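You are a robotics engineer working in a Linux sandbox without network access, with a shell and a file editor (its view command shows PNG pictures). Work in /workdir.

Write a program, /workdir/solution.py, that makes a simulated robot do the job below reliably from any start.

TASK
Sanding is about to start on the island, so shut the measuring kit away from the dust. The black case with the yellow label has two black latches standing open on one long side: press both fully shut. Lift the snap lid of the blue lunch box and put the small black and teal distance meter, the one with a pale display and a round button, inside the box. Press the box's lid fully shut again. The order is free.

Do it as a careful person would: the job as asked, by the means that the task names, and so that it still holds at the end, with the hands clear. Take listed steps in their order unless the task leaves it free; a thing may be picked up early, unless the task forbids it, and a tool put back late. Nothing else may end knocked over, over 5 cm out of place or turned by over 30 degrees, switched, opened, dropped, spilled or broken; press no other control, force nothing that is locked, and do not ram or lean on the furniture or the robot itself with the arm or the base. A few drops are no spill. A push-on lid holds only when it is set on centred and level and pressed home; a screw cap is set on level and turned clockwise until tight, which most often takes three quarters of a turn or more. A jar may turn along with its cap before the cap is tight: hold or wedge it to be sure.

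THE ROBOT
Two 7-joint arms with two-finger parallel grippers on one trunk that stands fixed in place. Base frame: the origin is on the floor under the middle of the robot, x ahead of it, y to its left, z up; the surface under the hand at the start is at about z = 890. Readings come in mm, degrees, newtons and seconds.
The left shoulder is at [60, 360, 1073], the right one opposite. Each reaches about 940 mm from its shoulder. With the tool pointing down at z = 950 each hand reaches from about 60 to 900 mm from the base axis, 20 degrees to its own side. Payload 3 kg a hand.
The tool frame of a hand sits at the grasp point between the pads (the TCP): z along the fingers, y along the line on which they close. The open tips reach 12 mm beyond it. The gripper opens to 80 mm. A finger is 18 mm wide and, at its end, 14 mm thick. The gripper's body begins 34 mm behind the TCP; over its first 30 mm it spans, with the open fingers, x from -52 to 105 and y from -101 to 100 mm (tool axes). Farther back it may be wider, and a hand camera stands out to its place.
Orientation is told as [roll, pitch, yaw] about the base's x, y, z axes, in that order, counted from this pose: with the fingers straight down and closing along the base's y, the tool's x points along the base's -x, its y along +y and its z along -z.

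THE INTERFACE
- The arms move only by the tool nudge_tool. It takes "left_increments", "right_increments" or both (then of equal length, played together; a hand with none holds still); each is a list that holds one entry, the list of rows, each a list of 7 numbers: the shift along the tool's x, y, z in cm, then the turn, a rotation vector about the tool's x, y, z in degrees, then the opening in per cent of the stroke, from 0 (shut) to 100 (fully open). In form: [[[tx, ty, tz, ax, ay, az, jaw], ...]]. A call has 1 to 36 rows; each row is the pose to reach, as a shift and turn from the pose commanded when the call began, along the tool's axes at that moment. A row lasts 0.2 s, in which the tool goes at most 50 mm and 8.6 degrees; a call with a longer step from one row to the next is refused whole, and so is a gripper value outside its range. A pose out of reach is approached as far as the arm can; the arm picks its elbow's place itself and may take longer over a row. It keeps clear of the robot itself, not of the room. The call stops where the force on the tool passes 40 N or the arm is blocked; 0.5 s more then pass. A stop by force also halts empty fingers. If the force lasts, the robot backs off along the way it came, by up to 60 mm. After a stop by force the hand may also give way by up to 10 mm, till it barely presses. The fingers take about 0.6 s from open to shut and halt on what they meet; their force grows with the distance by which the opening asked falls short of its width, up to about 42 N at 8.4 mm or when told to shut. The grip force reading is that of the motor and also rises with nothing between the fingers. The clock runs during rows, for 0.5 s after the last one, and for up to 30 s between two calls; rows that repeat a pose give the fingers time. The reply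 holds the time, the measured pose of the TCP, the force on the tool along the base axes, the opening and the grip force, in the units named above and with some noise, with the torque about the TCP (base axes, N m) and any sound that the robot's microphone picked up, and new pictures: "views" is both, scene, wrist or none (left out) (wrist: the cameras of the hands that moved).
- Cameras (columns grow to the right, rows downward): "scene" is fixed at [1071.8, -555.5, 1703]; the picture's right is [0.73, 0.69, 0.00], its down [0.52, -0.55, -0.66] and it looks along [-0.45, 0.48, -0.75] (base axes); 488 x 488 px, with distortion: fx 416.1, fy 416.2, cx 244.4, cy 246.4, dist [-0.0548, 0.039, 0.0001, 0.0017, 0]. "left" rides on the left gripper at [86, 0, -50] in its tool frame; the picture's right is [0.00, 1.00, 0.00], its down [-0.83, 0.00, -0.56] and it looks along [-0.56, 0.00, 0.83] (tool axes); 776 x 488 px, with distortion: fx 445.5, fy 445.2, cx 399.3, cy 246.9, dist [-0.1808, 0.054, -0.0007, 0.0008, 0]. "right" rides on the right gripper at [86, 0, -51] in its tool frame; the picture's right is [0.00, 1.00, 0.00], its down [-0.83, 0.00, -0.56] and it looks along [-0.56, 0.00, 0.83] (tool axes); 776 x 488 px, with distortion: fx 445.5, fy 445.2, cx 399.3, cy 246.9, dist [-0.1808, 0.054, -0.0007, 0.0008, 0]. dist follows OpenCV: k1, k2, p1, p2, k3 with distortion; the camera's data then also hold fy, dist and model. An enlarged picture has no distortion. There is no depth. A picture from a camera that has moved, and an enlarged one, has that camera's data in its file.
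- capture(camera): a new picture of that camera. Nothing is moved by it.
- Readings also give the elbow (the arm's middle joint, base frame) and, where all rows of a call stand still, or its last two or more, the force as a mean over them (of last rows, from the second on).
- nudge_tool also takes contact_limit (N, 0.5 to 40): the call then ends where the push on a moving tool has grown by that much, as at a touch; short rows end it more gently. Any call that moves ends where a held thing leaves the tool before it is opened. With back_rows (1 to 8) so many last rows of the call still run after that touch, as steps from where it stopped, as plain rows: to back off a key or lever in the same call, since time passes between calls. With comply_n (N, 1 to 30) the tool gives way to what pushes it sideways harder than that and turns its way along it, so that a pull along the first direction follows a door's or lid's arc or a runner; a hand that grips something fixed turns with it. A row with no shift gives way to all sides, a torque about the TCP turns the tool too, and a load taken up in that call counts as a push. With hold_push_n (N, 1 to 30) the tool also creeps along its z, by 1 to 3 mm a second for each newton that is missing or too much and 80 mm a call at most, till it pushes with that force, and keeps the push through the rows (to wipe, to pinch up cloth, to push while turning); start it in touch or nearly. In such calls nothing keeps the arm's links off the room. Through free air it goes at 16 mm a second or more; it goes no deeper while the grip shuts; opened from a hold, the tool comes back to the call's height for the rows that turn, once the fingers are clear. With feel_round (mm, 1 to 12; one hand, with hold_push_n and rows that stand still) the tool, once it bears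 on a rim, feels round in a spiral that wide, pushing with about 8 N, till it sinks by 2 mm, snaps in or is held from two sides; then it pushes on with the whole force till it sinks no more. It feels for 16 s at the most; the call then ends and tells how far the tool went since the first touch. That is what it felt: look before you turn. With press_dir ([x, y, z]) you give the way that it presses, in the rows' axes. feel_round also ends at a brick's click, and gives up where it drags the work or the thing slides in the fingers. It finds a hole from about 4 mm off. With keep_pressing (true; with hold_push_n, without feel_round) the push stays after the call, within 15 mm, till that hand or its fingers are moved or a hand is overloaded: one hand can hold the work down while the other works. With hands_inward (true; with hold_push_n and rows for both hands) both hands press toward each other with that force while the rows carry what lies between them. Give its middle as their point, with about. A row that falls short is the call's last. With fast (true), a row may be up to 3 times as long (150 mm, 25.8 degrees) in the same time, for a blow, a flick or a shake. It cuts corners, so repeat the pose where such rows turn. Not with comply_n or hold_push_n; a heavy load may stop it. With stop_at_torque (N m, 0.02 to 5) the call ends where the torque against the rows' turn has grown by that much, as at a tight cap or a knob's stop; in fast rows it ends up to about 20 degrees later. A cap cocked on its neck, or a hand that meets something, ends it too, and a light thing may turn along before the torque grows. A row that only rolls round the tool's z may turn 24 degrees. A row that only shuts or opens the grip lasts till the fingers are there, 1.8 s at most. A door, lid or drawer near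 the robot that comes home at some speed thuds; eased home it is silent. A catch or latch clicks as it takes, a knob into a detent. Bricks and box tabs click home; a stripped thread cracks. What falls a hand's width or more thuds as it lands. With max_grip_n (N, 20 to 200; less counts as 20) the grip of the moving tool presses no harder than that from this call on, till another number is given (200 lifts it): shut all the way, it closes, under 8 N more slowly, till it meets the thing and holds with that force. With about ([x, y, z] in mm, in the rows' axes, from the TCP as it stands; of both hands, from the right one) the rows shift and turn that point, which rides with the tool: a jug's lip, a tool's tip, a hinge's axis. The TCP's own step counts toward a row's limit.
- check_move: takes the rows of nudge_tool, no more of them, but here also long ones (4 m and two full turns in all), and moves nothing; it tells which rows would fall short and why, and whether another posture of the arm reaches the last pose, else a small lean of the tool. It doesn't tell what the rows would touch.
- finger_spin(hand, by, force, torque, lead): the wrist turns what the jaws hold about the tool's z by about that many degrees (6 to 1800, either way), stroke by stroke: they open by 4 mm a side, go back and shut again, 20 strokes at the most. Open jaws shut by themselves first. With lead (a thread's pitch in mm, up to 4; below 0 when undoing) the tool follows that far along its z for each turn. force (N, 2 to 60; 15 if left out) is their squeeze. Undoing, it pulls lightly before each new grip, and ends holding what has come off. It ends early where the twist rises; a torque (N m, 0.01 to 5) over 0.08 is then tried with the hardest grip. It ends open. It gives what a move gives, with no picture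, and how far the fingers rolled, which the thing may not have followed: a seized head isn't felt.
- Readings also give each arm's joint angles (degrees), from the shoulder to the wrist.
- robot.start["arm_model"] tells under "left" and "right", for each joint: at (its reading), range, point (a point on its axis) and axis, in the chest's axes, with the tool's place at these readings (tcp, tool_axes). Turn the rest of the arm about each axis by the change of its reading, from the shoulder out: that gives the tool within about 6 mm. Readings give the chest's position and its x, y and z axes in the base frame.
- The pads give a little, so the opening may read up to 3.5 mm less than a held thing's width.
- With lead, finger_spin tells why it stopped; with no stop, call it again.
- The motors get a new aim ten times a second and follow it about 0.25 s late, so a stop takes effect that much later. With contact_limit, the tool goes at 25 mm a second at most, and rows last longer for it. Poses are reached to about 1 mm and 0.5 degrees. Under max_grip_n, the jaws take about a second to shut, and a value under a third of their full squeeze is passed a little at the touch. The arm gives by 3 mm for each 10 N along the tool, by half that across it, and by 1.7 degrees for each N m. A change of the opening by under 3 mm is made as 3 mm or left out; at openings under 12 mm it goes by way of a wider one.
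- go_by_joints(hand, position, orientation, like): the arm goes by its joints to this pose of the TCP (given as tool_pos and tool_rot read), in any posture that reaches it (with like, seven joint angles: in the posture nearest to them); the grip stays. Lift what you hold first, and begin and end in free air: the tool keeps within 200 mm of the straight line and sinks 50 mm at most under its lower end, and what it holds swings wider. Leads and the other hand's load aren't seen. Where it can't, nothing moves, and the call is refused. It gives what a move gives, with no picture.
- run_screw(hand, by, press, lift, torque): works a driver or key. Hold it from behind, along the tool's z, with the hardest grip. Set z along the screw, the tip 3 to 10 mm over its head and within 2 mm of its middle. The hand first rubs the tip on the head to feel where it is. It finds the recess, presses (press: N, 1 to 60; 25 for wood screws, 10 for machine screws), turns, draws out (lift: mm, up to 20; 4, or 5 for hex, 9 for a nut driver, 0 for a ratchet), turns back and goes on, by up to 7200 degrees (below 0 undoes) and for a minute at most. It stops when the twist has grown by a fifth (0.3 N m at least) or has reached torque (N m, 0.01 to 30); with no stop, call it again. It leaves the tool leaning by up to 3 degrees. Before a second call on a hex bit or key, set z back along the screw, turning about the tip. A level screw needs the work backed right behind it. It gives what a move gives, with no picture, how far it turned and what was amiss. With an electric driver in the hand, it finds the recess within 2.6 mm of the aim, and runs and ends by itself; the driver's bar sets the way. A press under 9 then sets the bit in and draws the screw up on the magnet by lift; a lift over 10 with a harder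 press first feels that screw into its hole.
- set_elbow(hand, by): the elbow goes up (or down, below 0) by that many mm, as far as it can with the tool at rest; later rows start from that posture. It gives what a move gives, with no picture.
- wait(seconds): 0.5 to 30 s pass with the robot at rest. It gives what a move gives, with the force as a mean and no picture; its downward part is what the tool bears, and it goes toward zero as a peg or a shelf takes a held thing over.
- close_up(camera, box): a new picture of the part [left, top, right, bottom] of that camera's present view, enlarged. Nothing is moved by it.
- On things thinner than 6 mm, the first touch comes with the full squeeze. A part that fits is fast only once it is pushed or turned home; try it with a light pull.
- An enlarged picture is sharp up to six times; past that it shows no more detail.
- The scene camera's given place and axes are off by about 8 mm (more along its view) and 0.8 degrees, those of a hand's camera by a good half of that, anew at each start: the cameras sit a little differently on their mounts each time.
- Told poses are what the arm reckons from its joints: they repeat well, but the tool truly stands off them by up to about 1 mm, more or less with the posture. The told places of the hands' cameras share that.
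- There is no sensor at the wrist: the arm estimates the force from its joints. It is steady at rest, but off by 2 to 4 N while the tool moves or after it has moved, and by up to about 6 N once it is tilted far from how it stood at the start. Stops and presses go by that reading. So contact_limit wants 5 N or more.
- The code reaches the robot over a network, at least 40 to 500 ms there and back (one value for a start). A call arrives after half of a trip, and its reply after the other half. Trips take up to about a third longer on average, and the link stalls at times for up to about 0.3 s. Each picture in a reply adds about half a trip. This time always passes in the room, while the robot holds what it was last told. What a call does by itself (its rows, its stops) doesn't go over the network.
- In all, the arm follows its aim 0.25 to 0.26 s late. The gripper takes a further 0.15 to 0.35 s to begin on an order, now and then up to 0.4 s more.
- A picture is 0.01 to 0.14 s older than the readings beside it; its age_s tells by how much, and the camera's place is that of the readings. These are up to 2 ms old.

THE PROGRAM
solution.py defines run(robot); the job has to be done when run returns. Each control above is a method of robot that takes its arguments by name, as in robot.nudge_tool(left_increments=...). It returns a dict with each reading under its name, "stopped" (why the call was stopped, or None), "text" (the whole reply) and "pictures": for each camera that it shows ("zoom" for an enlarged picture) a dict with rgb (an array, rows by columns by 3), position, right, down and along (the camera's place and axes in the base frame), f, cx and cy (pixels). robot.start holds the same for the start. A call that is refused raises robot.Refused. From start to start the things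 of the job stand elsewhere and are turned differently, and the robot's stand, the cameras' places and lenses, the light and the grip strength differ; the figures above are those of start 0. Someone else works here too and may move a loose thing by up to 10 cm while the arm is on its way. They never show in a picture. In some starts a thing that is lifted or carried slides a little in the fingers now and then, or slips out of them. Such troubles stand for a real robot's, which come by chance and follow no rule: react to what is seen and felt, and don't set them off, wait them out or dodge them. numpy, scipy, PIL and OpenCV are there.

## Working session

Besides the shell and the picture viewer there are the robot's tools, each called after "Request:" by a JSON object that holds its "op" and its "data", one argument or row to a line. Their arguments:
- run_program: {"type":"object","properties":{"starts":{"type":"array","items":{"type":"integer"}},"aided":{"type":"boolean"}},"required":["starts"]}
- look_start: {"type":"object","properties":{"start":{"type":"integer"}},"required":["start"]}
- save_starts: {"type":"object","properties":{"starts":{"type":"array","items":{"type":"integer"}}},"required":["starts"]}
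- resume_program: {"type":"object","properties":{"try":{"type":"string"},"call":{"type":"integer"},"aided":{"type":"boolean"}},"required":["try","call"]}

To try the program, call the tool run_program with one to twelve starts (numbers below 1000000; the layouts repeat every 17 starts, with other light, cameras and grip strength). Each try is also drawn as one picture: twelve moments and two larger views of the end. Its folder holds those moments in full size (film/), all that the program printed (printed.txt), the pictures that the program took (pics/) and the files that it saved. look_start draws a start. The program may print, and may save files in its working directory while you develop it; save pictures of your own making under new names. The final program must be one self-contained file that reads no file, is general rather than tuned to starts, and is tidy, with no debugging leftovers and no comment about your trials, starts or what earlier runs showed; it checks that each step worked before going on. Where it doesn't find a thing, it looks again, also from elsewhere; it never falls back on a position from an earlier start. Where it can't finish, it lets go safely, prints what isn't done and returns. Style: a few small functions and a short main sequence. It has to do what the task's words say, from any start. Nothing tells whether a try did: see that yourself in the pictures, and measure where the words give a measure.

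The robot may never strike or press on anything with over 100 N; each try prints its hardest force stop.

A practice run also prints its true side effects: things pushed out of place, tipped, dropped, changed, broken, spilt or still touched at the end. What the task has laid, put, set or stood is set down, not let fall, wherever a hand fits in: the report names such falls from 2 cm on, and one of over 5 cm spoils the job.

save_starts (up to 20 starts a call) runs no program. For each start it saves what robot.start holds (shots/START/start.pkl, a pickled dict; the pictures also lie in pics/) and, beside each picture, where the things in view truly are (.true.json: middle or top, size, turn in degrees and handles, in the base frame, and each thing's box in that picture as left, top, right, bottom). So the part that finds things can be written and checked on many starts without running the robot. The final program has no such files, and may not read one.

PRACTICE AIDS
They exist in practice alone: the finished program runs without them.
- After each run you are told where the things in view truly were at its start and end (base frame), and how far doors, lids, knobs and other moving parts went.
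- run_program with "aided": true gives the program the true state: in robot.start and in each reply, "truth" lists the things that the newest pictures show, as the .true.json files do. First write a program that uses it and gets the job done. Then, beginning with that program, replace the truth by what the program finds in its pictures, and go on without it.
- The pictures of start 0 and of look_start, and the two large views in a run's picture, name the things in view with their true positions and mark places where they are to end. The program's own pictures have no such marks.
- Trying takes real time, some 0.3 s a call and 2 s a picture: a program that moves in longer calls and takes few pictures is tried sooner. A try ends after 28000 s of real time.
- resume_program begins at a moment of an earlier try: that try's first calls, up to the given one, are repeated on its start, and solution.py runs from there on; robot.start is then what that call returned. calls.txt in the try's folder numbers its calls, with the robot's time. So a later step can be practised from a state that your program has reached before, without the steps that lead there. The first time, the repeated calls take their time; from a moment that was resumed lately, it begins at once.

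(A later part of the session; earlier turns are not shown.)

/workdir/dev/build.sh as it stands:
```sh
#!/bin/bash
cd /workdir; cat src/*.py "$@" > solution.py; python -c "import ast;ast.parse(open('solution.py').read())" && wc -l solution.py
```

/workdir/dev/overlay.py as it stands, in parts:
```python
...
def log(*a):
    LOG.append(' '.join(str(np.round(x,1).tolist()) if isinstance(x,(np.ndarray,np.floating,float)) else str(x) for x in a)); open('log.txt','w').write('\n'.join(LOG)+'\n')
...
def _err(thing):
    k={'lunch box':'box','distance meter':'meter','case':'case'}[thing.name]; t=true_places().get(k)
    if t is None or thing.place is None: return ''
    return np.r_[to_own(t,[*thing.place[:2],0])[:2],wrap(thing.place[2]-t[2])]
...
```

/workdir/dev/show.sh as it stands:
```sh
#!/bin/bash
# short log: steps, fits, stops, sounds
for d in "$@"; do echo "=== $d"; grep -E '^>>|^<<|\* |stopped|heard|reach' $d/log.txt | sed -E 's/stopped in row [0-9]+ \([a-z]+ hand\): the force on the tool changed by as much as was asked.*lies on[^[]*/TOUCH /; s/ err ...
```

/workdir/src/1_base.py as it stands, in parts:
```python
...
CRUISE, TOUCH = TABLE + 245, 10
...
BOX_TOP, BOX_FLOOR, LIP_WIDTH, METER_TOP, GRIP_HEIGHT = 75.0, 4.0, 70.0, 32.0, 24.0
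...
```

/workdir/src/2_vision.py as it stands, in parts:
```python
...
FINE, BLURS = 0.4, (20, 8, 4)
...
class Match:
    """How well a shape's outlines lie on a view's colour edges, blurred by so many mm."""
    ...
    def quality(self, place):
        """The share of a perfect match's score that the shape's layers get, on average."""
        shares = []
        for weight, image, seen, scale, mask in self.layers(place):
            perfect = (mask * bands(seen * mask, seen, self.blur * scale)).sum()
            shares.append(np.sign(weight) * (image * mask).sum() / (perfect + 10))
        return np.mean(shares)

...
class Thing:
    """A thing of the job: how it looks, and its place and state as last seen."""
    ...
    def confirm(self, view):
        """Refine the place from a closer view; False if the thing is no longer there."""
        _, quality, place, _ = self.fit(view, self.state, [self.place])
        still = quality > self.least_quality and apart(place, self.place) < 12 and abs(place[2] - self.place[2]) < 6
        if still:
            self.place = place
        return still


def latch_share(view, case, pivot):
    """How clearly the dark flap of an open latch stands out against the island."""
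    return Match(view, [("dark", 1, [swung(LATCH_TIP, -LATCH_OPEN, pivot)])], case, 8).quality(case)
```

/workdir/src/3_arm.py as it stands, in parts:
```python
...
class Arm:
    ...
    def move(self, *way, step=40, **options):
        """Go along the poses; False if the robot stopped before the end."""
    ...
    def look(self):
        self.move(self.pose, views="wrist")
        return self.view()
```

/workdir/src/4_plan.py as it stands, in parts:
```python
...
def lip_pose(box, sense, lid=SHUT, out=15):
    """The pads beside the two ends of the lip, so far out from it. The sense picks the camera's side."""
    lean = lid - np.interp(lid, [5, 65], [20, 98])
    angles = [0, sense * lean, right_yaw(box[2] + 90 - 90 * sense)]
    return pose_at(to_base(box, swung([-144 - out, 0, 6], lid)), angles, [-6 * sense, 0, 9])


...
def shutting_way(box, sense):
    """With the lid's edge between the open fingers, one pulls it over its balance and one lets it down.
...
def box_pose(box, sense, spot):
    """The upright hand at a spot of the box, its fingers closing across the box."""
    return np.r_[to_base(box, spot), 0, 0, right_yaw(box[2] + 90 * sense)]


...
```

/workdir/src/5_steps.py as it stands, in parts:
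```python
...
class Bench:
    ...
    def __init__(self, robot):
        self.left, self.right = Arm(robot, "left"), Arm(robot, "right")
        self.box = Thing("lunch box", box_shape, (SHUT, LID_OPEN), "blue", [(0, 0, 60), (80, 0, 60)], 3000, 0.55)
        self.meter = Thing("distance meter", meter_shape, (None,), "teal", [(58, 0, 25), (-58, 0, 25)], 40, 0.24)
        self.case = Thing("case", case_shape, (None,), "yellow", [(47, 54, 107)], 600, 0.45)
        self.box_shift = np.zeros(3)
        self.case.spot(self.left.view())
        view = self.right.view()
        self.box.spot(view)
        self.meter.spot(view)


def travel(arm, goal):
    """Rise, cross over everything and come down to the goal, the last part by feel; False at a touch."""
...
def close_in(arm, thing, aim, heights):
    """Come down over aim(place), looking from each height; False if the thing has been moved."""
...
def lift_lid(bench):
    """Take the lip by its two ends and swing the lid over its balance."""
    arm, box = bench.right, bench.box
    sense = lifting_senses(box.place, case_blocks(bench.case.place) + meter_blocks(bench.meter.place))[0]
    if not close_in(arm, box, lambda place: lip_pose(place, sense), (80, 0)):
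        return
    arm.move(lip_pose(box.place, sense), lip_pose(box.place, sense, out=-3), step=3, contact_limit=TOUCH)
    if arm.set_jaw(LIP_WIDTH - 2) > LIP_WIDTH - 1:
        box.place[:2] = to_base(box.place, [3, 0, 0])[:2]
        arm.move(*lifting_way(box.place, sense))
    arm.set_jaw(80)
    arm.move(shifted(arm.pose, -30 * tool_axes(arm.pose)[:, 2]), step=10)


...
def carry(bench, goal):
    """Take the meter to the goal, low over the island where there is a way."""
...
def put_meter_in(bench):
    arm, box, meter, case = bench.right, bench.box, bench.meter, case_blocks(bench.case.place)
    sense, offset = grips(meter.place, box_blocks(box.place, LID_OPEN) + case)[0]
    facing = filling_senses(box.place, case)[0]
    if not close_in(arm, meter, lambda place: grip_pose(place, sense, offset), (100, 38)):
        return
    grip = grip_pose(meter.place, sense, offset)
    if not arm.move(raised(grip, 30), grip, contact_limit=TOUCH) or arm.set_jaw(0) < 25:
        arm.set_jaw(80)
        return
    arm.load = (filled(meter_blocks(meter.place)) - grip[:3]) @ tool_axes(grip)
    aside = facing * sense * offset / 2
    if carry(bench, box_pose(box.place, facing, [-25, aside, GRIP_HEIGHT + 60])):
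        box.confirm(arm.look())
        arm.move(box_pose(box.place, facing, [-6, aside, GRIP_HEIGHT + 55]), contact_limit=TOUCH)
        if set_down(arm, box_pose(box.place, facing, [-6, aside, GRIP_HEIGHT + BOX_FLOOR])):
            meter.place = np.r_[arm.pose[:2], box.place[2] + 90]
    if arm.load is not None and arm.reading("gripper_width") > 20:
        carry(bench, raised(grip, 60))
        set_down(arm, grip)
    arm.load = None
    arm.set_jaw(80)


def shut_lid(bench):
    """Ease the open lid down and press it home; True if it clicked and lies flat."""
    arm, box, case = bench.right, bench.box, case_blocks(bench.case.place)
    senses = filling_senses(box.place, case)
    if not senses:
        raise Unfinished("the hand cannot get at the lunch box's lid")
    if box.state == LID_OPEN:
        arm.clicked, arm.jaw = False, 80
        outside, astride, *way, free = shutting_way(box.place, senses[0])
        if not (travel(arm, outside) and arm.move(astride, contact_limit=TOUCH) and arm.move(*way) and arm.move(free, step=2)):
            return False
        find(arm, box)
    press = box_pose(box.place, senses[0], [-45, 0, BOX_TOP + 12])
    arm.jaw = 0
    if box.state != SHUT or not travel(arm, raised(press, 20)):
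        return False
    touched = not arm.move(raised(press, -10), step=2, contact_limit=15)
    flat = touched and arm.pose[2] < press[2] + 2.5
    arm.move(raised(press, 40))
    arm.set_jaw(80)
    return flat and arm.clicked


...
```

```bash
cd /workdir && python - <<'E'
def sub(f,a,b):
    s=open(f).read(); assert s.count(a)==1,(f,a,s.count(a)); open(f,'w').write(s.replace(a,b))
sub('src/5_steps.py','''        arm.clicked, arm.jaw = False, 80
        outside, astride, *way, free = shutting_way(box.place, senses[0])
        if not (travel(arm, outside) and arm.move(astride, contact_limit=TOUCH) and arm.move(*way) and arm.move(free, step=2)):
            return False
''','''        if not close_in(arm, box, lambda place: shutting_way(place, senses[0])[0], (0,)):
            return False
        arm.clicked = False
        outside, astride, *way, free = shutting_way(box.place, senses[0])
        if not (arm.move(outside, astride, contact_limit=TOUCH) and arm.move(*way) and arm.move(free, step=2)):
            return False
''')
sub('src/2_vision.py','still = quality > self.least_quality and','still = quality > 0.75 * self.least_quality and')
E
dev/build.sh dev/overlay.py; cd dev; python plan.py
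```

```text
920 solution.py
0 box [0. 0.] meter [0. 0.] lift [1, -1] fill [1, -1] grip (1, 0) 5 low 13 latch [[0], [0]] 0.1
1 box [0. 0.] meter [0. 0.] lift [-1] fill [1, -1] grip (1, 0) 10 low 17 latch [[0], [0]] 0.1
2 box [0. 0.] meter [0. 0.] lift [1, -1] fill [1, -1] grip (1, 0) 5 low 16 latch [[0], [0]] 0.1
3 box [0. 0.] meter [0. 0.] lift [1, -1] fill [1, -1] grip (-1, 0) 10 low 15 latch [[0], [0]] 0.1
4 box [0. 0.] meter [-120.   30.] lift [1, -1] fill [1, -1] grip (1, 0) 6 low 15 latch [[0], [0]] 2.5
5 box [0. 0.] meter [-15. -15.] lift [1, -1] fill [1] grip (1, 0) 10 low 11 latch [[0], [0]] 0.3
6 box [0. 0.] meter [0. 0.] lift [1] fill [-1, 1] grip (1, -15) 4 low 18 latch [[0], [0]] 0.2
7 box [0. 0.] meter [0. 0.] lift [1] fill [-1, 1] grip (1, 0) 5 low 14 latch [[0], [0]] 0.1
8 box [0. 0.] meter [0. 0.] lift [1, -1] fill [-1, 1] grip (-1, 0) 7 low None latch [[0], [0]] 0.6
9 box [0. 0.] meter [0. 0.] lift [1, -1] fill [1, -1] grip (1, 0) 10 low 24 latch [[0], [0]] 0.2
10 box [0. 0.] meter [0. 0.] lift [1] fill [1, -1] grip (-1, 0) 8 low 16 latch [[0], [0]] 0.1
11 box [0. 0.] meter [-30. -15.] lift [1, -1] fill [1] grip (-1, 0) 10 low 11 latch [[0], [0]] 0.4
12 box [0. 0.] meter [0. 0.] lift [1, -1] fill [1] grip (-1, 0) 5 low 15 latch [[0], [0]] 0.1
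13 box [0. 0.] meter [0. 0.] lift [1, -1] fill [1] grip (-1, 0) 8 low 16 latch [[0], [0]] 0.1
14 box [0. 0.] meter [0. 0.] lift [1, -1] fill [-1, 1] grip (1, 0) 5 low None latch [[0], [0]] 0.5
15 box [0. 0.] meter [ 90. -60.] lift [1, -1] fill [-1] grip (1, 0) 5 low 15 latch [[0], [0]] 0.9
16 box [0. 0.] meter [0. 0.] lift [1, -1] fill [1] grip (-1, 0) 10 low 15 latch [[0], [0]] 0.1
```

Request:
{"op": "run_program", "data": {
  "starts": [1,4,8],
  "aided": true
}}

```text
start 1: the program ran to its end; ended at 221 s after 95 calls; force stops 0; side effects: none; picture: runs/020_start1/film.png
truly, at the start (base frame, mm): laser case left latch middle [673.0, 221.0, 942.0], turned to 70.0 degrees (shut 0.0, open 70.0); laser case right latch middle [673.0, 59.0, 942.0], turned to 70.0 degrees (shut 0.0, open 70.0); lunch box lid middle [699.0, -318.0, 957.0], turned to -0.0 degrees (shut 0.0, open 105.0); distance meter middle [623.0, -119.0, 906.0], turned 110.0 degrees; lunch box middle [699.0, -320.0, 911.0], turned 170.0 degrees; distance meter measure button middle [613.0, -91.0, 926.0], slid to -0.0 (shut 0.0, open 4.0); laser case lid middle [800.0, 140.0, 986.0], turned to -0.0 degrees (shut 0.0, open 105.0); laser case middle [786.0, 140.0, 922.0], turned -90.0 degrees
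truly, at the end (base frame, mm): laser case left latch middle [693.0, 221.0, 956.0], turned to 0.0 degrees (shut 0.0, open 70.0); laser case right latch middle [693.0, 59.0, 956.0], turned to 0.1 degrees (shut 0.0, open 70.0); lunch box lid middle [695.0, -327.0, 957.0], turned to -0.0 degrees (shut 0.0, open 105.0); lunch box middle [694.0, -330.0, 911.0], turned 172.0 degrees
truly, parts that move: laser case left latch turns from 0 (shut) to 70 (open) degrees: 70 at the start, 0 to 70 on the way, 0 at the end; laser case right latch turns from 0 (shut) to 70 (open) degrees: 70 at the start, 0.1 to 70 on the way, 0.1 at the end; lunch box lid turns from 0 (shut) to 105 (open) degrees: -0 at the start, -0 to 105 on the way, -0 at the end; distance meter measure button slides from 0 (shut) to 4 (open) mm: -0 at the start, -0 to -0 on the way, -0 at the end; laser case lid turns from 0 (shut) to 105 (open) degrees: -0 at the start, -0 to -0 on the way, -0 at the end; third gable blank hole mark slides from 0 (shut) to 9 (open) mm: 0 at the start, 0 to 0 on the way, 0 at the end; first island cupboard left door turns from 0 (shut) to 88 (open) degrees: 0 at the start, 0 to 0 on the way, 0 at the end; second gable blank hole mark slides from 0 (shut) to 9 (open) mm: 0 at the start, 0 to 0 on the way, 0 at the end

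start 4: the program ran to its end; ended at 241 s after 96 calls; force stops 0; side effects: none; picture: runs/020_start4/film.png
truly, at the start (base frame, mm): laser case left latch middle [673.0, 171.0, 942.0], turned to 70.0 degrees (shut 0.0, open 70.0); laser case right latch middle [673.0, 9.0, 942.0], turned to 70.0 degrees (shut 0.0, open 70.0); lunch box lid middle [658.0, -357.0, 957.0], turned to -0.0 degrees (shut 0.0, open 105.0); distance meter middle [763.0, -171.0, 906.0], turned -11.0 degrees; lunch box middle [661.0, -357.0, 911.0], turned -87.0 degrees; laser case lid middle [800.0, 90.0, 986.0], turned to -0.0 degrees (shut 0.0, open 105.0)
truly, at the end (base frame, mm): laser case left latch middle [693.0, 171.0, 956.0], turned to 0.0 degrees (shut 0.0, open 70.0); laser case right latch middle [693.0, 9.0, 956.0], turned to 0.1 degrees (shut 0.0, open 70.0); lunch box lid middle [663.0, -358.0, 957.0], turned to -0.0 degrees (shut 0.0, open 105.0); lunch box middle [665.0, -358.0, 911.0], turned -89.0 degrees
truly, parts that move: laser case left latch turns from 0 (shut) to 70 (open) degrees: 70 at the start, 0 to 70 on the way, 0 at the end; laser case right latch turns from 0 (shut) to 70 (open) degrees: 70 at the start, 0.1 to 70 on the way, 0.1 at the end; lunch box lid turns from 0 (shut) to 105 (open) degrees: -0 at the start, -0 to 105 on the way, -0 at the end; laser case lid turns from 0 (shut) to 105 (open) degrees: -0 at the start, -0 to -0 on the way, -0 at the end; distance meter measure button slides from 0 (shut) to 4 (open) mm: -0 at the start, -0 to -0 on the way, -0 at the end; third gable blank hole mark slides from 0 (shut) to 9 (open) mm: 0 at the start, 0 to 0 on the way, 0 at the end; first island cupboard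 left door turns from 0 (shut) to 88 (open) degrees: 0 at the start, 0 to 0 on the way, 0 at the end; yellow tape measure hook slides from 0 (shut) to 75 (open) mm: -0 at the start, -0 to -0 on the way, -0 at the end

start 8: the program ran to its end; ended at 207 s after 88 calls; force stops 0; side effects: none; picture: runs/020_start8/film.png
truly, at the start (base frame, mm): laser case left latch middle [673.0, 221.0, 942.0], turned to 70.0 degrees (shut 0.0, open 70.0); laser case right latch middle [673.0, 59.0, 942.0], turned to 70.0 degrees (shut 0.0, open 70.0); lunch box lid middle [708.0, -380.0, 957.0], turned to -0.0 degrees (shut 0.0, open 105.0); distance meter middle [661.0, -76.0, 906.0], turned -87.0 degrees; lunch box middle [709.0, -377.0, 911.0], turned -15.0 degrees; laser case lid middle [800.0, 140.0, 986.0], turned to -0.0 degrees (shut 0.0, open 105.0); laser case middle [786.0, 140.0, 922.0], turned -90.0 degrees; distance meter measure button middle [663.0, -106.0, 926.0], slid to -0.0 (shut 0.0, open 4.0)
truly, at the end (base frame, mm): laser case left latch middle [693.0, 221.0, 956.0], turned to 0.0 degrees (shut 0.0, open 70.0); laser case right latch middle [692.0, 59.0, 956.0], turned to 0.1 degrees (shut 0.0, open 70.0); lunch box lid middle [709.0, -376.0, 957.0], turned to -0.0 degrees (shut 0.0, open 105.0); lunch box middle [710.0, -374.0, 911.0], turned -15.0 degrees
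truly, parts that move: laser case left latch turns from 0 (shut) to 70 (open) degrees: 70 at the start, 0 to 70 on the way, 0 at the end; laser case right latch turns from 0 (shut) to 70 (open) degrees: 70 at the start, 0.1 to 70 on the way, 0.1 at the end; lunch box lid turns from 0 (shut) to 105 (open) degrees: -0 at the start, -0 to 105 on the way, -0 at the end; laser case lid turns from 0 (shut) to 105 (open) degrees: -0 at the start, -0 to -0 on the way, -0 at the end; distance meter measure button slides from 0 (shut) to 4 (open) mm: -0 at the start, -0 to -0 on the way, -0 at the end; third gable blank hole mark slides from 0 (shut) to 9 (open) mm: 0 at the start, 0 to 0 on the way, 0 at the end; yellow tape measure hook slides from 0 (shut) to 75 (open) mm: -0 at the start, -0 to -0 on the way, -0 at the end; second gable blank hole mark slides from 0 (shut) to 9 (open) mm: 0 at the start, 0 to 0 on the way, 0 at the end
```

```bash
cd /workdir && W=170 dev/show.sh runs/020_start1 runs/020_start4; W=170 dev/show.sh runs/020_start8 | grep -v "case True"
```

```text
=== runs/020_start1
   * spot v1 case True [693.6, 139.0, 0.2] None ERR [0.6, -1.0, 0.2] [(61.8, 0.81, None), (10.1, 0.16, None), (9.5, 0.11, None)]
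   * spot v2 box True [697.3, -325.1, 259.7] 0 ERR [5.3, -0.8, -0.3] [(31.9, 0.81, 0), (11.9, 0.18, 105)]
   * spot v2 meter True [622.5, -124.2, 109.6] None ERR [-4.7, 2.3, -0.3] [(24.5, 0.42, None), (24.5, 0.42, None)]
   * spot v3 case True [693.1, 139.2, 0.2] None ERR [0.1, -0.8, 0.2] [(15.5, 0.78, None), (15.5, 0.77, None), (6.3, 0.13, None)]
   * spot v4 box True [697.7, -323.3, 260.0] 0 ERR [3.5, -0.7, -0.0] [(37.1, 0.9, 0), (37.1, 0.9, 0), (14.0, 0.22, 105), (12.9, 0.26, 105)]
   * spot v5 meter True [622.2, -123.0, 110.6] None ERR [-3.5, 2.1, 0.6] [(5.5, 0.39, None), (5.5, 0.39, None), (5.4, 0.39, None)]
>> lift_lid []
   * confirm v6 box True [699.3, -322.6, 259.5] 0 ERR [2.5, 0.8, -0.5] [(3.0, 0.94, 0)]
   * confirm v7 box True [708.4, -323.1, 259.8] 0 ERR [1.4, 9.8, -0.2] [(0.4, 0.87, 0)]
   * spot v8 box True [695.5, -331.5, 261.9] 0 ERR [3.6, -1.0, -0.1] [(37.5, 0.9, 0), (37.5, 0.91, 0), (13.8, 0.22, 105), (3.3, 0.22, 105)]
   * spot v9 meter True [622.1, -123.2, 110.1] None ERR [-3.7, 2.3, 0.1] [(5.5, 0.39, None), (5.5, 0.38, None), (5.5, 0.39, None)]
>> lift_lid []
   * confirm v10 box True [697.5, -330.2, 262.0] 0 ERR [2.1, 0.8, 0.0] [(3.0, 0.94, 0)]
   * confirm v11 box True [694.6, -329.3, 262.0] 0 ERR [1.7, -2.2, 0.0] [(0.3, 0.85, 0)]
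   * spot v12 box True [693.1, -336.2, 261.6] 105 ERR [2.3, -0.6, -0.4] [(53.3, 0.84, 105), (53.2, 0.84, 105), (15.6, 0.38, 0), (3.0, 0.27, 0)]
   * spot v13 meter True [621.8, -123.0, 111.2] None ERR [-3.3, 2.5, 1.1] [(5.4, 0.38, None), (5.4, 0.38, None), (5.4, 0.38, None)]
>> put_meter_in []
   * confirm v14 meter True [623.4, -120.8, 110.1] None ERR [-1.8, 0.2, 0.1] [(3.2, 0.54, None)]
   * confirm v15 meter True [622.1, -119.4, 109.7] None ERR [-0.1, 1.0, -0.3] [(1.2, 0.58, None)]
   * confirm v16 box True [687.1, -338.2, 257.1] 105 ERR [5.1, -6.3, -4.9] [(0.5, 0.74, 105)]
t 109.3 r n 7 aim [688.4, -332.3, 912.0, 0.0, 0.0, -12.9] F [0.5, -0.6, 0.5] w 54.7 32.5 {'contact_limit': 6} stopped in row 7 (right hand): the force on the tool changed
   * spot v17 box True [693.3, -336.2, 261.6] 105 ERR [2.3, -0.4, -0.4] [(51.0, 0.83, 105), (51.0, 0.83, 105), (15.0, 0.37, 0), (12.6, 0.31, 0)]
   * spot v18 meter True [687.7, -334.3, 347.1] None ERR [-0.5, -3.5, 0.1] [(3.1, 0.25, None), (3.1, 0.24, None), (3.0, 0.22, None)]
>> shut_lid []
   * confirm v19 box True [692.4, -333.9, 261.4] 105 ERR [0.1, -1.6, -0.6] [(8.1, 0.89, 105)]
t 136.0 r n 13 aim [702.1, -269.4, 987.5, -35.0, 0.0, -8.6] F [0.5, -1.6, 1.1] w 79.8 0.1   ['heard: click']
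   * spot v20 box True [693.1, -333.9, 261.8] 0 ERR [4.1, -1.3, -0.2] [(36.9, 0.89, 0), (36.9, 0.89, 0), (13.9, 0.23, 105), (13.2, 0.26, 105)]
t 150.9 r n 16 aim [699.6, -289.3, 967.0, 0.0, 0.0, -8.2] F [0.8, 0.0, 1.5] w 0.0 25.8 {'contact_limit': 15} stopped in row 16 (right hand): the force on the tool changed
<< shut_lid True
   * spot v21 box True [692.8, -333.5, 262.0] 0 ERR [3.6, -0.7, 0.0] [(37.1, 0.9, 0), (37.0, 0.9, 0), (14.1, 0.23, 105), (12.8, 0.26, 105)]
>> return_box []
   * spot v22 case True [693.1, 139.0, 360.5] None ERR [0.1, -1.0, 0.5] [(15.7, 0.78, None), (15.7, 0.78, None), (6.1, 0.13, None)]
>> press_latch [[0.0, 81.0, 45.0]]
   * confirm v23 case True [692.1, 139.2, 360.3] None ERR [-0.9, -0.8, 0.3] [(13.0, 0.68, None)]
t 183.0 l n 3 aim [671.9, 220.1, 971.9, 0.0, -30.0, 0.3] F [-1.5, -0.5, 0.3] w 0.0 26.2   ['heard: click']
<< press_latch True
   * spot v24 case True [692.9, 139.2, -0.0] None ERR [-0.1, -0.8, 0.0] [(16.0, 0.79, None), (15.9, 0.82, None), (5.8, 0.14, None)]
   * latch_share -0.2
>> press_latch [[0.0, -81.0, 45.0]]
   * confirm v25 case True [691.2, 141.2, -0.9] None ERR [-1.8, 1.2, -0.9] [(13.8, 0.77, None)]
t 209.2 l n 2 aim [672.1, 60.5, 971.9, 0.0, -30.0, -0.9] F [-1.6, 0.0, 0.9] w 0.0 25.6   ['heard: click']
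<< press_latch True
   * spot v26 case True [692.9, 139.4, 0.1] None ERR [-0.1, -0.6, 0.2] [(16.0, 0.8, None), (16.0, 0.8, None), (7.1, 0.2, None), (5.9, 0.16, None)]
   * latch_share -0.1
=== runs/020_start4
   * spot v1 case True [690.8, 89.7, -0.1] None ERR [-2.2, -0.3, -0.2] [(61.6, 0.76, None), (14.3, 0.19, None), (11.4, 0.12, None), (7.1, 0.1, None)]
   * spot v2 box True [655.2, -362.4, 183.0] 0 ERR [-6.0, -5.1, -180.0] [(33.7, 0.81, 0), (24.5, 0.49, 105)]
   * spot v2 meter True [757.5, -177.9, 350.1] None ERR [-4.1, -7.8, 1.1] [(22.8, 0.39, None), (22.8, 0.39, None), (7.2, 0.08, None)]
   * spot v3 case True [692.4, 90.4, -0.6] None ERR [-0.6, 0.4, -0.6] [(16.0, 0.81, None), (16.0, 0.8, None), (8.5, 0.19, None), (5.5, 0.1, None)]
   * spot v4 box True [664.2, -359.1, 362.3] 0 ERR [3.1, -2.3, -0.8] [(36.1, 0.9, 0), (36.0, 0.89, 0), (16.5, 0.33, 105), (16.4, 0.32, 105)]
   * spot v5 meter True [761.2, -174.1, 349.0] None ERR [-1.2, -3.4, 0.0] [(6.0, 0.43, None), (6.0, 0.43, None), (6.0, 0.43, None)]
>> slide ['meter', [-135.0, 45.0, 0.0]]
   * confirm v6 meter True [763.3, -173.4, 349.0] None ERR [0.8, -2.3, 0.0] [(2.6, 0.43, None)]
   * confirm v7 meter True [763.3, -173.4, 349.8] None ERR [0.8, -2.3, 0.8] [(1.4, 0.44, None)]
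t 37.8 r n 10 aim [745.6, -170.3, 924.0, 0.0, 0.0, 44.8] F [-0.2, 0.5, 1.7] w 0.0 28.6 {'contact_limit': 6} stopped in row 8 (right hand): the force on the tool changed b
   * spot v8 box True [664.2, -359.4, 362.1] 0 ERR [3.1, -2.6, -0.9] [(37.1, 0.91, 0), (37.1, 0.91, 0), (16.1, 0.31, 105), (16.1, 0.31, 105)]
   * spot v9 meter True [624.2, -128.4, 348.7] None ERR [-0.1, -3.5, -0.2] [(6.9, 0.49, None), (6.9, 0.49, None), (6.8, 0.48, None)]
>> lift_lid []
   * confirm v10 box True [658.7, -358.8, 362.1] 0 ERR [-2.4, -1.7, -0.9] [(7.9, 0.83, 0)]
   * confirm v11 box True [661.4, -357.7, 361.8] 0 ERR [0.3, -0.8, -1.2] [(4.6, 0.8, 0)]
   * spot v12 box True [670.6, -360.0, 362.0] 105 ERR [4.6, -2.1, 1.0] [(36.9, 0.72, 105), (36.8, 0.72, 105), (18.4, 0.4, 0), (17.8, 0.44, 0)]
   * spot v13 meter True [623.3, -128.5, 349.0] None ERR [-1.0, -3.8, 0.0] [(6.7, 0.47, None), (6.7, 0.47, None), (6.7, 0.48, None)]
>> put_meter_in []
   * confirm v14 meter True [623.9, -126.1, 348.6] None ERR [-0.9, -1.3, -0.4] [(2.9, 0.48, None)]
   * confirm v15 meter True [625.8, -125.5, 348.7] None ERR [0.8, -0.4, -0.2] [(1.0, 0.49, None)]
   * confirm v16 box True [671.7, -355.1, 356.6] 105 ERR [5.8, 2.8, -4.5] [(0.5, 0.73, 105)]
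t 120.0 r n 7 aim [665.7, -354.7, 912.0, 0.0, 0.0, 86.5] F [0.3, -1.5, 0.2] w 54.8 36.1 {'contact_limit': 6} stopped in row 7 (right hand): the force on the tool changed 
   * spot v17 box True [670.2, -360.4, 362.2] 105 ERR [4.2, -2.5, 1.2] [(38.0, 0.73, 105), (38.0, 0.72, 105), (18.0, 0.43, 0), (18.0, 0.43, 0)]
   * spot v18 meter True [665.2, -358.7, 89.5] None ERR [-2.7, 0.6, 2.5] [(5.4, 0.42, None), (5.4, 0.42, None), (5.4, 0.42, None)]
>> shut_lid []
   * confirm v19 box True [666.6, -359.3, 361.0] 105 ERR [0.5, -1.3, 0.0] [(8.1, 0.93, 105)]
t 151.8 r n 13 aim [601.3, -360.5, 987.5, -35.0, 0.0, 91.0] F [2.7, -0.2, -2.1] w 79.9 0.0   ['heard: click']
   * spot v20 box True [668.8, -360.0, 0.8] 0 ERR [3.8, -2.1, -0.2] [(36.7, 0.9, 0), (36.7, 0.9, 0), (16.1, 0.31, 105), (12.8, 0.22, 105)]
t 167.0 r n 15 aim [623.8, -360.6, 967.0, 0.0, 0.0, 90.8] F [-0.8, -1.2, 1.9] w 0.0 28.3 {'contact_limit': 15} stopped in row 15 (right hand): the force on the tool chang
<< shut_lid True
   * spot v21 box True [668.8, -360.1, 0.4] 0 ERR [3.8, -2.1, -0.6] [(36.8, 0.91, 0), (36.8, 0.91, 0), (15.8, 0.3, 105), (12.4, 0.22, 105)]
>> return_box []
   * spot v22 case True [692.2, 90.4, -0.4] None ERR [-0.8, 0.4, -0.4] [(16.0, 0.81, None), (16.0, 0.82, None), (7.0, 0.13, None), (6.7, 0.21, None)]
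>> press_latch [[0.0, 81.0, 45.0]]
   * confirm v23 case True [691.4, 90.7, -0.4] None ERR [-1.6, 0.7, -0.4] [(14.3, 0.78, None)]
t 202.7 l n 3 aim [672.3, 171.9, 971.9, 0.0, -30.0, -0.4] F [0.6, -2.1, 0.7] w 0.0 28.2   ['heard: click']
<< press_latch True
   * spot v24 case True [692.5, 90.5, -0.4] None ERR [-0.5, 0.5, -0.4] [(16.3, 0.82, None), (16.3, 0.81, None), (6.7, 0.14, None), (5.2, 0.09, None)]
   * latch_share -0.2
>> press_latch [[0.0, -81.0, 45.0]]
   * confirm v25 case True [691.3, 91.0, -0.7] None ERR [-1.7, 1.0, -0.8] [(14.9, 0.81, None)]
t 229.5 l n 2 aim [672.5, 10.2, 971.9, 0.0, -30.0, -0.8] F [1.8, 0.1, 0.2] w 0.0 28.0   ['heard: click']
<< press_latch True
   * spot v26 case True [692.6, 91.0, -0.9] None ERR [-0.4, 1.0, -0.9] [(16.6, 0.85, None), (16.5, 0.83, None), (7.7, 0.13, None), (6.8, 0.17, None)]
   * latch_share -0.1
=== runs/020_start8
   * spot v2 box True [704.4, -380.8, 75.0] 0 ERR [-4.8, 3.4, 0.0] [(32.8, 0.77, 0), (14.4, 0.23, 105)]
   * spot v2 meter True [656.8, -79.5, 272.2] None ERR [3.2, -4.4, -0.8] [(24.0, 0.41, None), (24.0, 0.41, None)]
   * spot v4 box True [706.8, -378.1, 75.3] 0 ERR [-1.7, 1.8, 0.3] [(34.8, 0.91, 0), (34.7, 0.91, 0), (15.4, 0.31, 105), (15.3, 0.31, 105)]
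   * spot v5 meter True [658.2, -77.8, 272.0] None ERR [1.7, -2.9, -1.0] [(5.9, 0.43, None), (5.9, 0.43, None), (5.9, 0.43, None)]
>> lift_lid []
   * confirm v6 box True [709.3, -378.5, 75.2] 0 ERR [-1.4, -0.7, 0.2] [(7.8, 0.85, 0)]
   * confirm v7 box True [709.4, -376.0, 74.7] 0 ERR [1.1, -0.1, -0.3] [(4.9, 0.84, 0)]
   * spot v8 box True [708.5, -371.8, 73.6] 105 ERR [-1.4, 2.2, -1.3] [(39.6, 0.8, 105), (39.3, 0.79, 105), (17.7, 0.46, 0), (17.7, 0.46, 0)]
   * spot v9 meter True [658.4, -77.9, 272.2] None ERR [1.7, -2.7, -0.8] [(5.8, 0.42, None), (5.8, 0.42, None), (5.8, 0.42, None)]
>> put_meter_in []
   * confirm v10 meter True [661.3, -75.1, 272.7] None ERR [-0.9, 0.4, -0.3] [(2.7, 0.51, None)]
   * confirm v11 meter True [661.3, -75.1, 272.5] None ERR [-0.9, 0.4, -0.5] [(1.3, 0.43, None)]
   * confirm v12 box True [711.8, -369.2, 77.6] 105 ERR [1.9, -0.3, 2.6] [(0.5, 0.77, 105)]
t 85.1 r n 7 aim [710.5, -375.1, 912.0, 0.0, 0.0, -12.5] F [-0.2, -0.6, -1.2] w 54.8 23.2 {'contact_limit': 6} stopped in row 7 (right hand): the force on the tool change
   * spot v13 box True [707.6, -372.2, 73.6] 105 ERR [-2.0, 3.0, -1.4] [(39.3, 0.78, 105), (39.3, 0.78, 105), (17.9, 0.46, 0), (17.9, 0.46, 0)]
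   * spot v14 meter False [710.7, -375.0, 167.6] None ERR [-0.7, -0.1, -0.4] [(11.2, 0.23, None), (11.1, 0.23, None), (2.3, 0.19, None)]
   * spot v15 meter True [709.9, -381.1, 167.4] None ERR [-1.1, 6.0, -0.6] [(17.9, 0.35, None), (17.9, 0.35, None), (17.9, 0.34, None)]
   * spot v16 meter True [711.0, -376.9, 170.1] None ERR [-1.4, 1.7, 2.1] [(4.1, 0.32, None), (4.1, 0.32, None), (4.1, 0.32, None)]
>> shut_lid []
   * confirm v17 box True [707.5, -371.7, 74.5] 105 ERR [-1.6, 3.2, -0.5] [(8.0, 0.86, 105)]
t 123.6 r n 13 aim [690.1, -434.6, 987.5, 35.0, 0.0, -15.5] F [1.2, -0.6, -2.4] w 80.0 0.1   ['heard: click']
   * spot v18 box True [706.7, -374.8, 74.5] 0 ERR [-1.6, 2.9, -0.5] [(35.8, 0.92, 0), (35.6, 0.92, 0), (15.2, 0.3, 105), (13.0, 0.22, 105)]
t 137.7 r n 15 aim [694.7, -418.2, 967.0, 0.0, 0.0, -15.5] F [1.3, 0.8, 1.9] w 0.0 18.3 {'contact_limit': 15} stopped in row 15 (right hand): the force on the tool change
<< shut_lid True
   * spot v19 box True [707.1, -374.9, 74.6] 0 ERR [-1.6, 2.6, -0.4] [(35.5, 0.92, 0), (35.5, 0.92, 0), (15.4, 0.31, 105), (12.9, 0.22, 105)]
>> return_box []
>> press_latch [[0.0, 81.0, 45.0]]
t 169.8 l n 2 aim [672.2, 219.8, 971.9, 0.0, -30.0, 0.0] F [-0.5, 1.2, -1.4] w 0.0 15.9   ['heard: click']
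<< press_latch True
   * latch_share -0.2
>> press_latch [[0.0, -81.0, 45.0]]
t 195.7 l n 1 aim [671.8, 57.9, 971.9, 0.0, -30.0, -0.3] F [-0.1, 0.6, -1.2] w 0.0 17.8   ['heard: click']
<< press_latch True
   * latch_share -0.1
```

View /workdir/runs/020_start4/film.png

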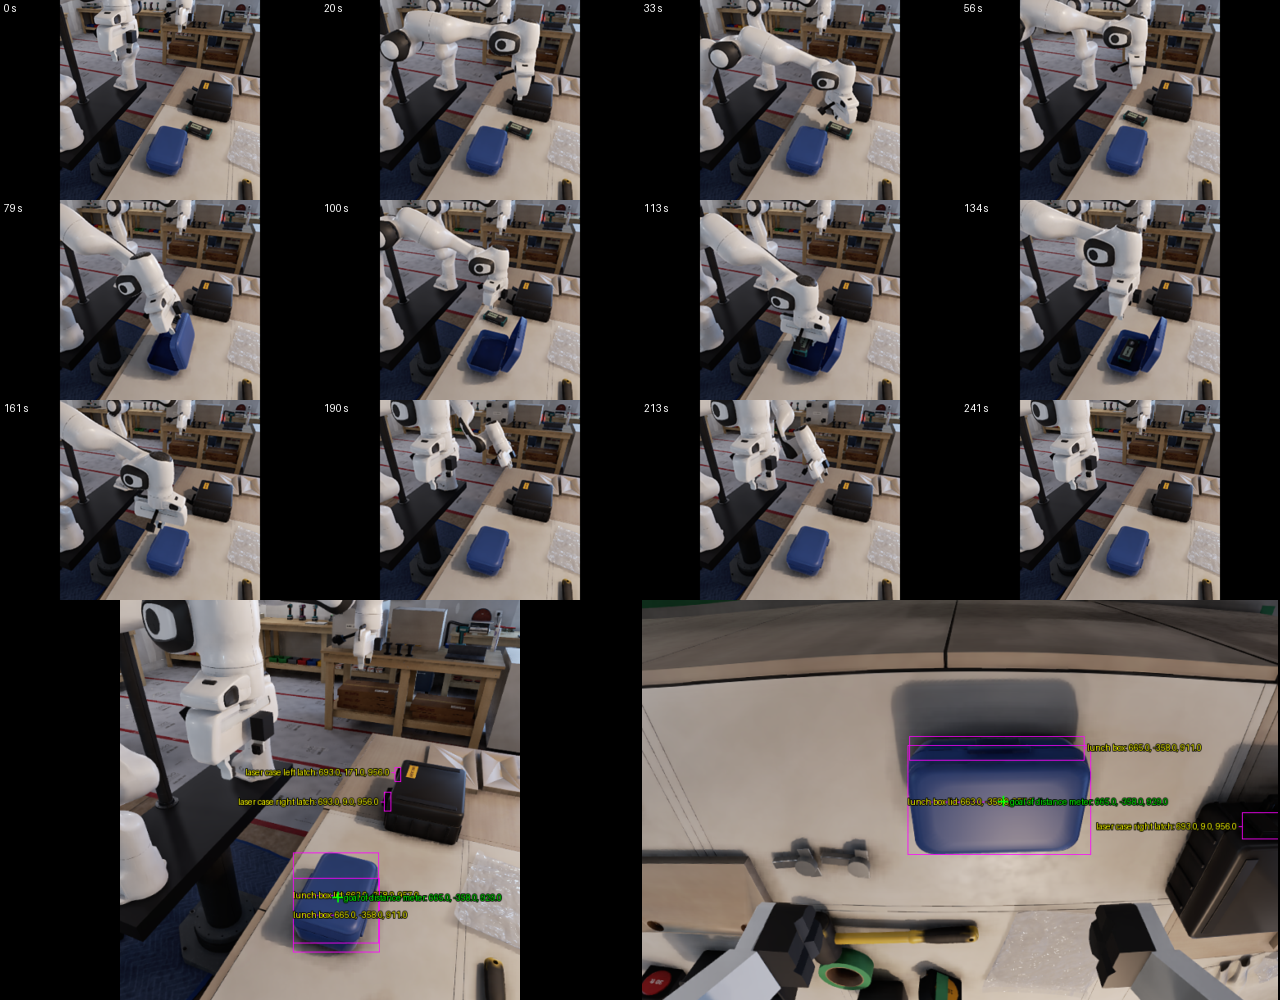

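```bash
cd /workdir/dev && cat data.py sv.py; python sv.py 3 520 020_start1/7,16,18 020_start8/14,15,16
```

```text
import glob,pickle,types,numpy as np,cv2,sys
def lib():
    m=types.ModuleType('sol'); exec(compile(''.join(open(f).read() for f in sorted(glob.glob('/workdir/src/*.py'))),'src','exec'),m.__dict__); return m
S=lib()
def dumps(pat='runs/01[01]_*',tags=None):
    out=[]
    for d in sorted(glob.glob('/workdir/'+pat)):
        for f in sorted(glob.glob(d+'/v*.pkl')):
            x=pickle.load(open(f,'rb')); x['name']=d.split('/')[-1]+'/'+f[-7:-4]; x['run']=d; x['fix']=S.PAD_CORNER*[1,0,1]-x.get('pad',np.array([9,0,-5.5]))*[1,0,1]
            if tags is None or x['tag'] in tags: out.append(x)
    return out
def pic(x):
    p=dict(x['picture']); p['rgb']=cv2.imdecode(p['rgb'],1)[...,::-1]; return p
def view(x,errors=None):
    r=types.SimpleNamespace(start={'pictures':{x['side']:pic(x)},x['side']+'_tool_pos':x['pose'][:3],x['side']+'_tool_rot':x['pose'][3:],x['side']+'_gripper_width':x['width']})
    a=S.Arm(r,x['side']); a.load=x['load']; a.mount_errors=[e+x['fix'] for e in (x['errors'] if errors is None else errors)]
    return a.view()
def plain(x):
    p=pic(x); h,w=p['rgb'].shape[:2]
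    lens=np.array([[p['f'],0,p['cx']],[0,p.get('fy',p['f']),p['cy']],[0,0,1]]); pl=np.array([[p['f'],0,.6*w],[0,p['f'],.6*h],[0,0,1]])
    g=cv2.initUndistortRectifyMap(lens,np.array(p['dist']),None,pl,(int(1.2*w),int(1.2*h)),cv2.CV_32FC1)
    return cv2.remap(np.ascontiguousarray(p['rgb']),*g,cv2.INTER_LINEAR)
def draw(x,v,items,gamma=.7,img=None):
    img=(255*(plain(x)/255.)**gamma).astype(np.uint8) if img is None else img
    for shape,place,col in items:
        for _,_,parts in shape:
            m=v.outline([S.to_base(place,p) for p in parts])
            cv2.drawContours(img,cv2.findContours(m,cv2.RETR_LIST,cv2.CHAIN_APPROX_NONE)[0],-1,col,1)
    cv2.drawContours(img,cv2.findContours(np.uint8(v.seen>.5),cv2.RETR_LIST,cv2.CHAIN_APPROX_NONE)[0],-1,(255,255,255),1)
    cv2.putText(img,x['name']+' '+x['tag'],(5,20),0,.6,(255,0,0),2)
    return img
def sheet(ims,cols,w=930,out='/workdir/dev/m.png'):
    ims=[cv2.resize(i,(w,int(i.shape[0]*w/i.shape[1])),interpolation=cv2.INTER_AREA) for i in ims]
    while len(ims)%cols: ims.append(ims[0]*0)
    cv2.imwrite(out,np.vstack([np.hstack(ims[k:k+cols]) for k in range(0,len(ims),cols)])[...,::-1])
from data import *
# sv.py cols width run/num ...
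cols,w=int(sys.argv[1]),int(sys.argv[2]); ims=[]
for a in sys.argv[3:]:
    run,nums=a.split('/'); D={x['name'][-3:]:x for x in dumps('runs/'+run)}
    for n in nums.split(','):
        x=D['%03d'%int(n)]; v=view(x); t=x['truth']; items=[]
        if 'box' in t: items.append((S.box_shape(t.get('lid',0)),t['box'],(255,0,0)))
        if 'meter' in t: items.append((S.meter_shape(None)[:2],t['meter'],(255,255,0)))
        if 'case' in t: items.append((S.case_shape(0)+[(0,0,[S.swung(S.LATCH_TIP,-70,p)]) for p in S.LATCH_PIVOTS],t['case'],(0,255,0)))
        ims.append(draw(x,v,items))
sheet(ims,cols,w)
```

View /workdir/dev/m.png

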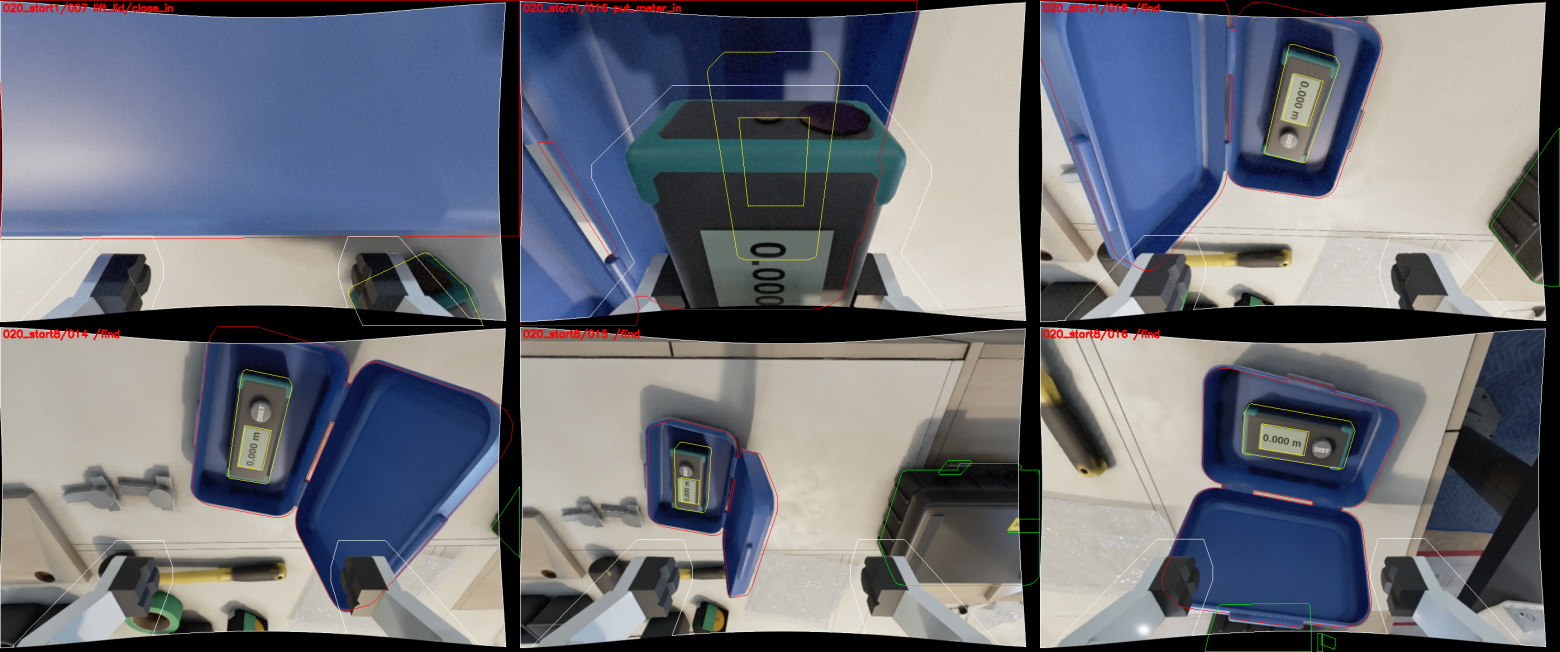

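```bash
cd /workdir && python - <<'E'
def sub(f,a,b):
    s=open(f).read(); assert s.count(a)==1,(f,a,s.count(a)); open(f,'w').write(s.replace(a,b))
sub('src/2_vision.py','''            self.place = place
        return still
''','''            self.place = place
        return still

    def stays(self, view):
        """Whether a view that shows only an edge or two of the thing agrees with its place."""
        return Match(view, self.shape(self.state), self.place, BLURS[0]).quality(self.place) > 0.3
''')
sub('src/5_steps.py','''    if not close_in(arm, box, lambda place: lip_pose(place, sense), (80, 0)):
        return
    arm.move(lip_pose(box.place, sense), lip_pose(box.place, sense, out=-3), step=3, contact_limit=TOUCH)
''','''    if not (close_in(arm, box, lambda place: lip_pose(place, sense), (80,))
            and arm.move(lip_pose(box.place, sense), contact_limit=TOUCH) and box.stays(arm.look())):
        return
    arm.move(lip_pose(box.place, sense, out=-3), step=3, contact_limit=TOUCH)
''')
sub('src/5_steps.py','''    if carry(bench, box_pose(box.place, facing, [-25, aside, GRIP_HEIGHT + 60])):
        box.confirm(arm.look())
''','''    if carry(bench, box_pose(box.place, facing, [-25, aside, GRIP_HEIGHT + 60])) and box.stays(arm.look()):
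''')
sub('src/5_steps.py','40, 0.24)','40, 0.2)')
E
cat >> dev/overlay.py <<'E'
_stays=Thing.stays
def stays(self,view):
    ok=_stays(self,view); log('   * stays v%d'%DUMP[0],self.name,ok,'ERR',_err(self),round(float(Match(view,self.shape(self.state),self.place,BLURS[0]).quality(self.place)),2)); return ok
Thing.stays=stays
E
dev/build.sh dev/overlay.py
cat > dev/res.py <<'E'
import sys,glob,re,pickle,numpy as np
# one line per run: steps taken, odd events
for d in sorted(sum([glob.glob('/workdir/runs/'+p) for p in sys.argv[1:]],[]),key=lambda d:(d.split('/')[-1][:3],int(d.split('start')[-1]))):
    L=open(d+'/log.txt').read().split('\n'); seq=[]
    for l in L:
        if l.startswith('>>'): seq.append({'slide':'SL','lift_lid':'L','put_meter_in':'P','shut_lid':'S','press_latch':'T','return_box':'r'}.get(l.split()[1],l.split()[1]))
        elif '* ' in l and ' False' in l: seq.append('!'+re.search(r'\* (\w+) (v\d+)',l).group(0)[2:].replace(' ',':'))
        elif 'left the' in l or 'slipped' in l: seq.append('SLIP')
        elif 'thud' in l: seq.append('THUD')
        elif l.startswith('t ') and 'stopped' in l and 'changed by as much' not in l: seq.append('STOP@'+l.split()[1])
        elif l.startswith('t ') and "'contact_limit': 10" in l and 'stopped' in l: seq.append('touch@'+l.split()[1])
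        elif l.startswith('t ') and 'reach' in l: seq.append('reach@'+l.split()[1])
    print(d.split('/')[-1],' '.join(seq))
E
```

```text
928 solution.py
```

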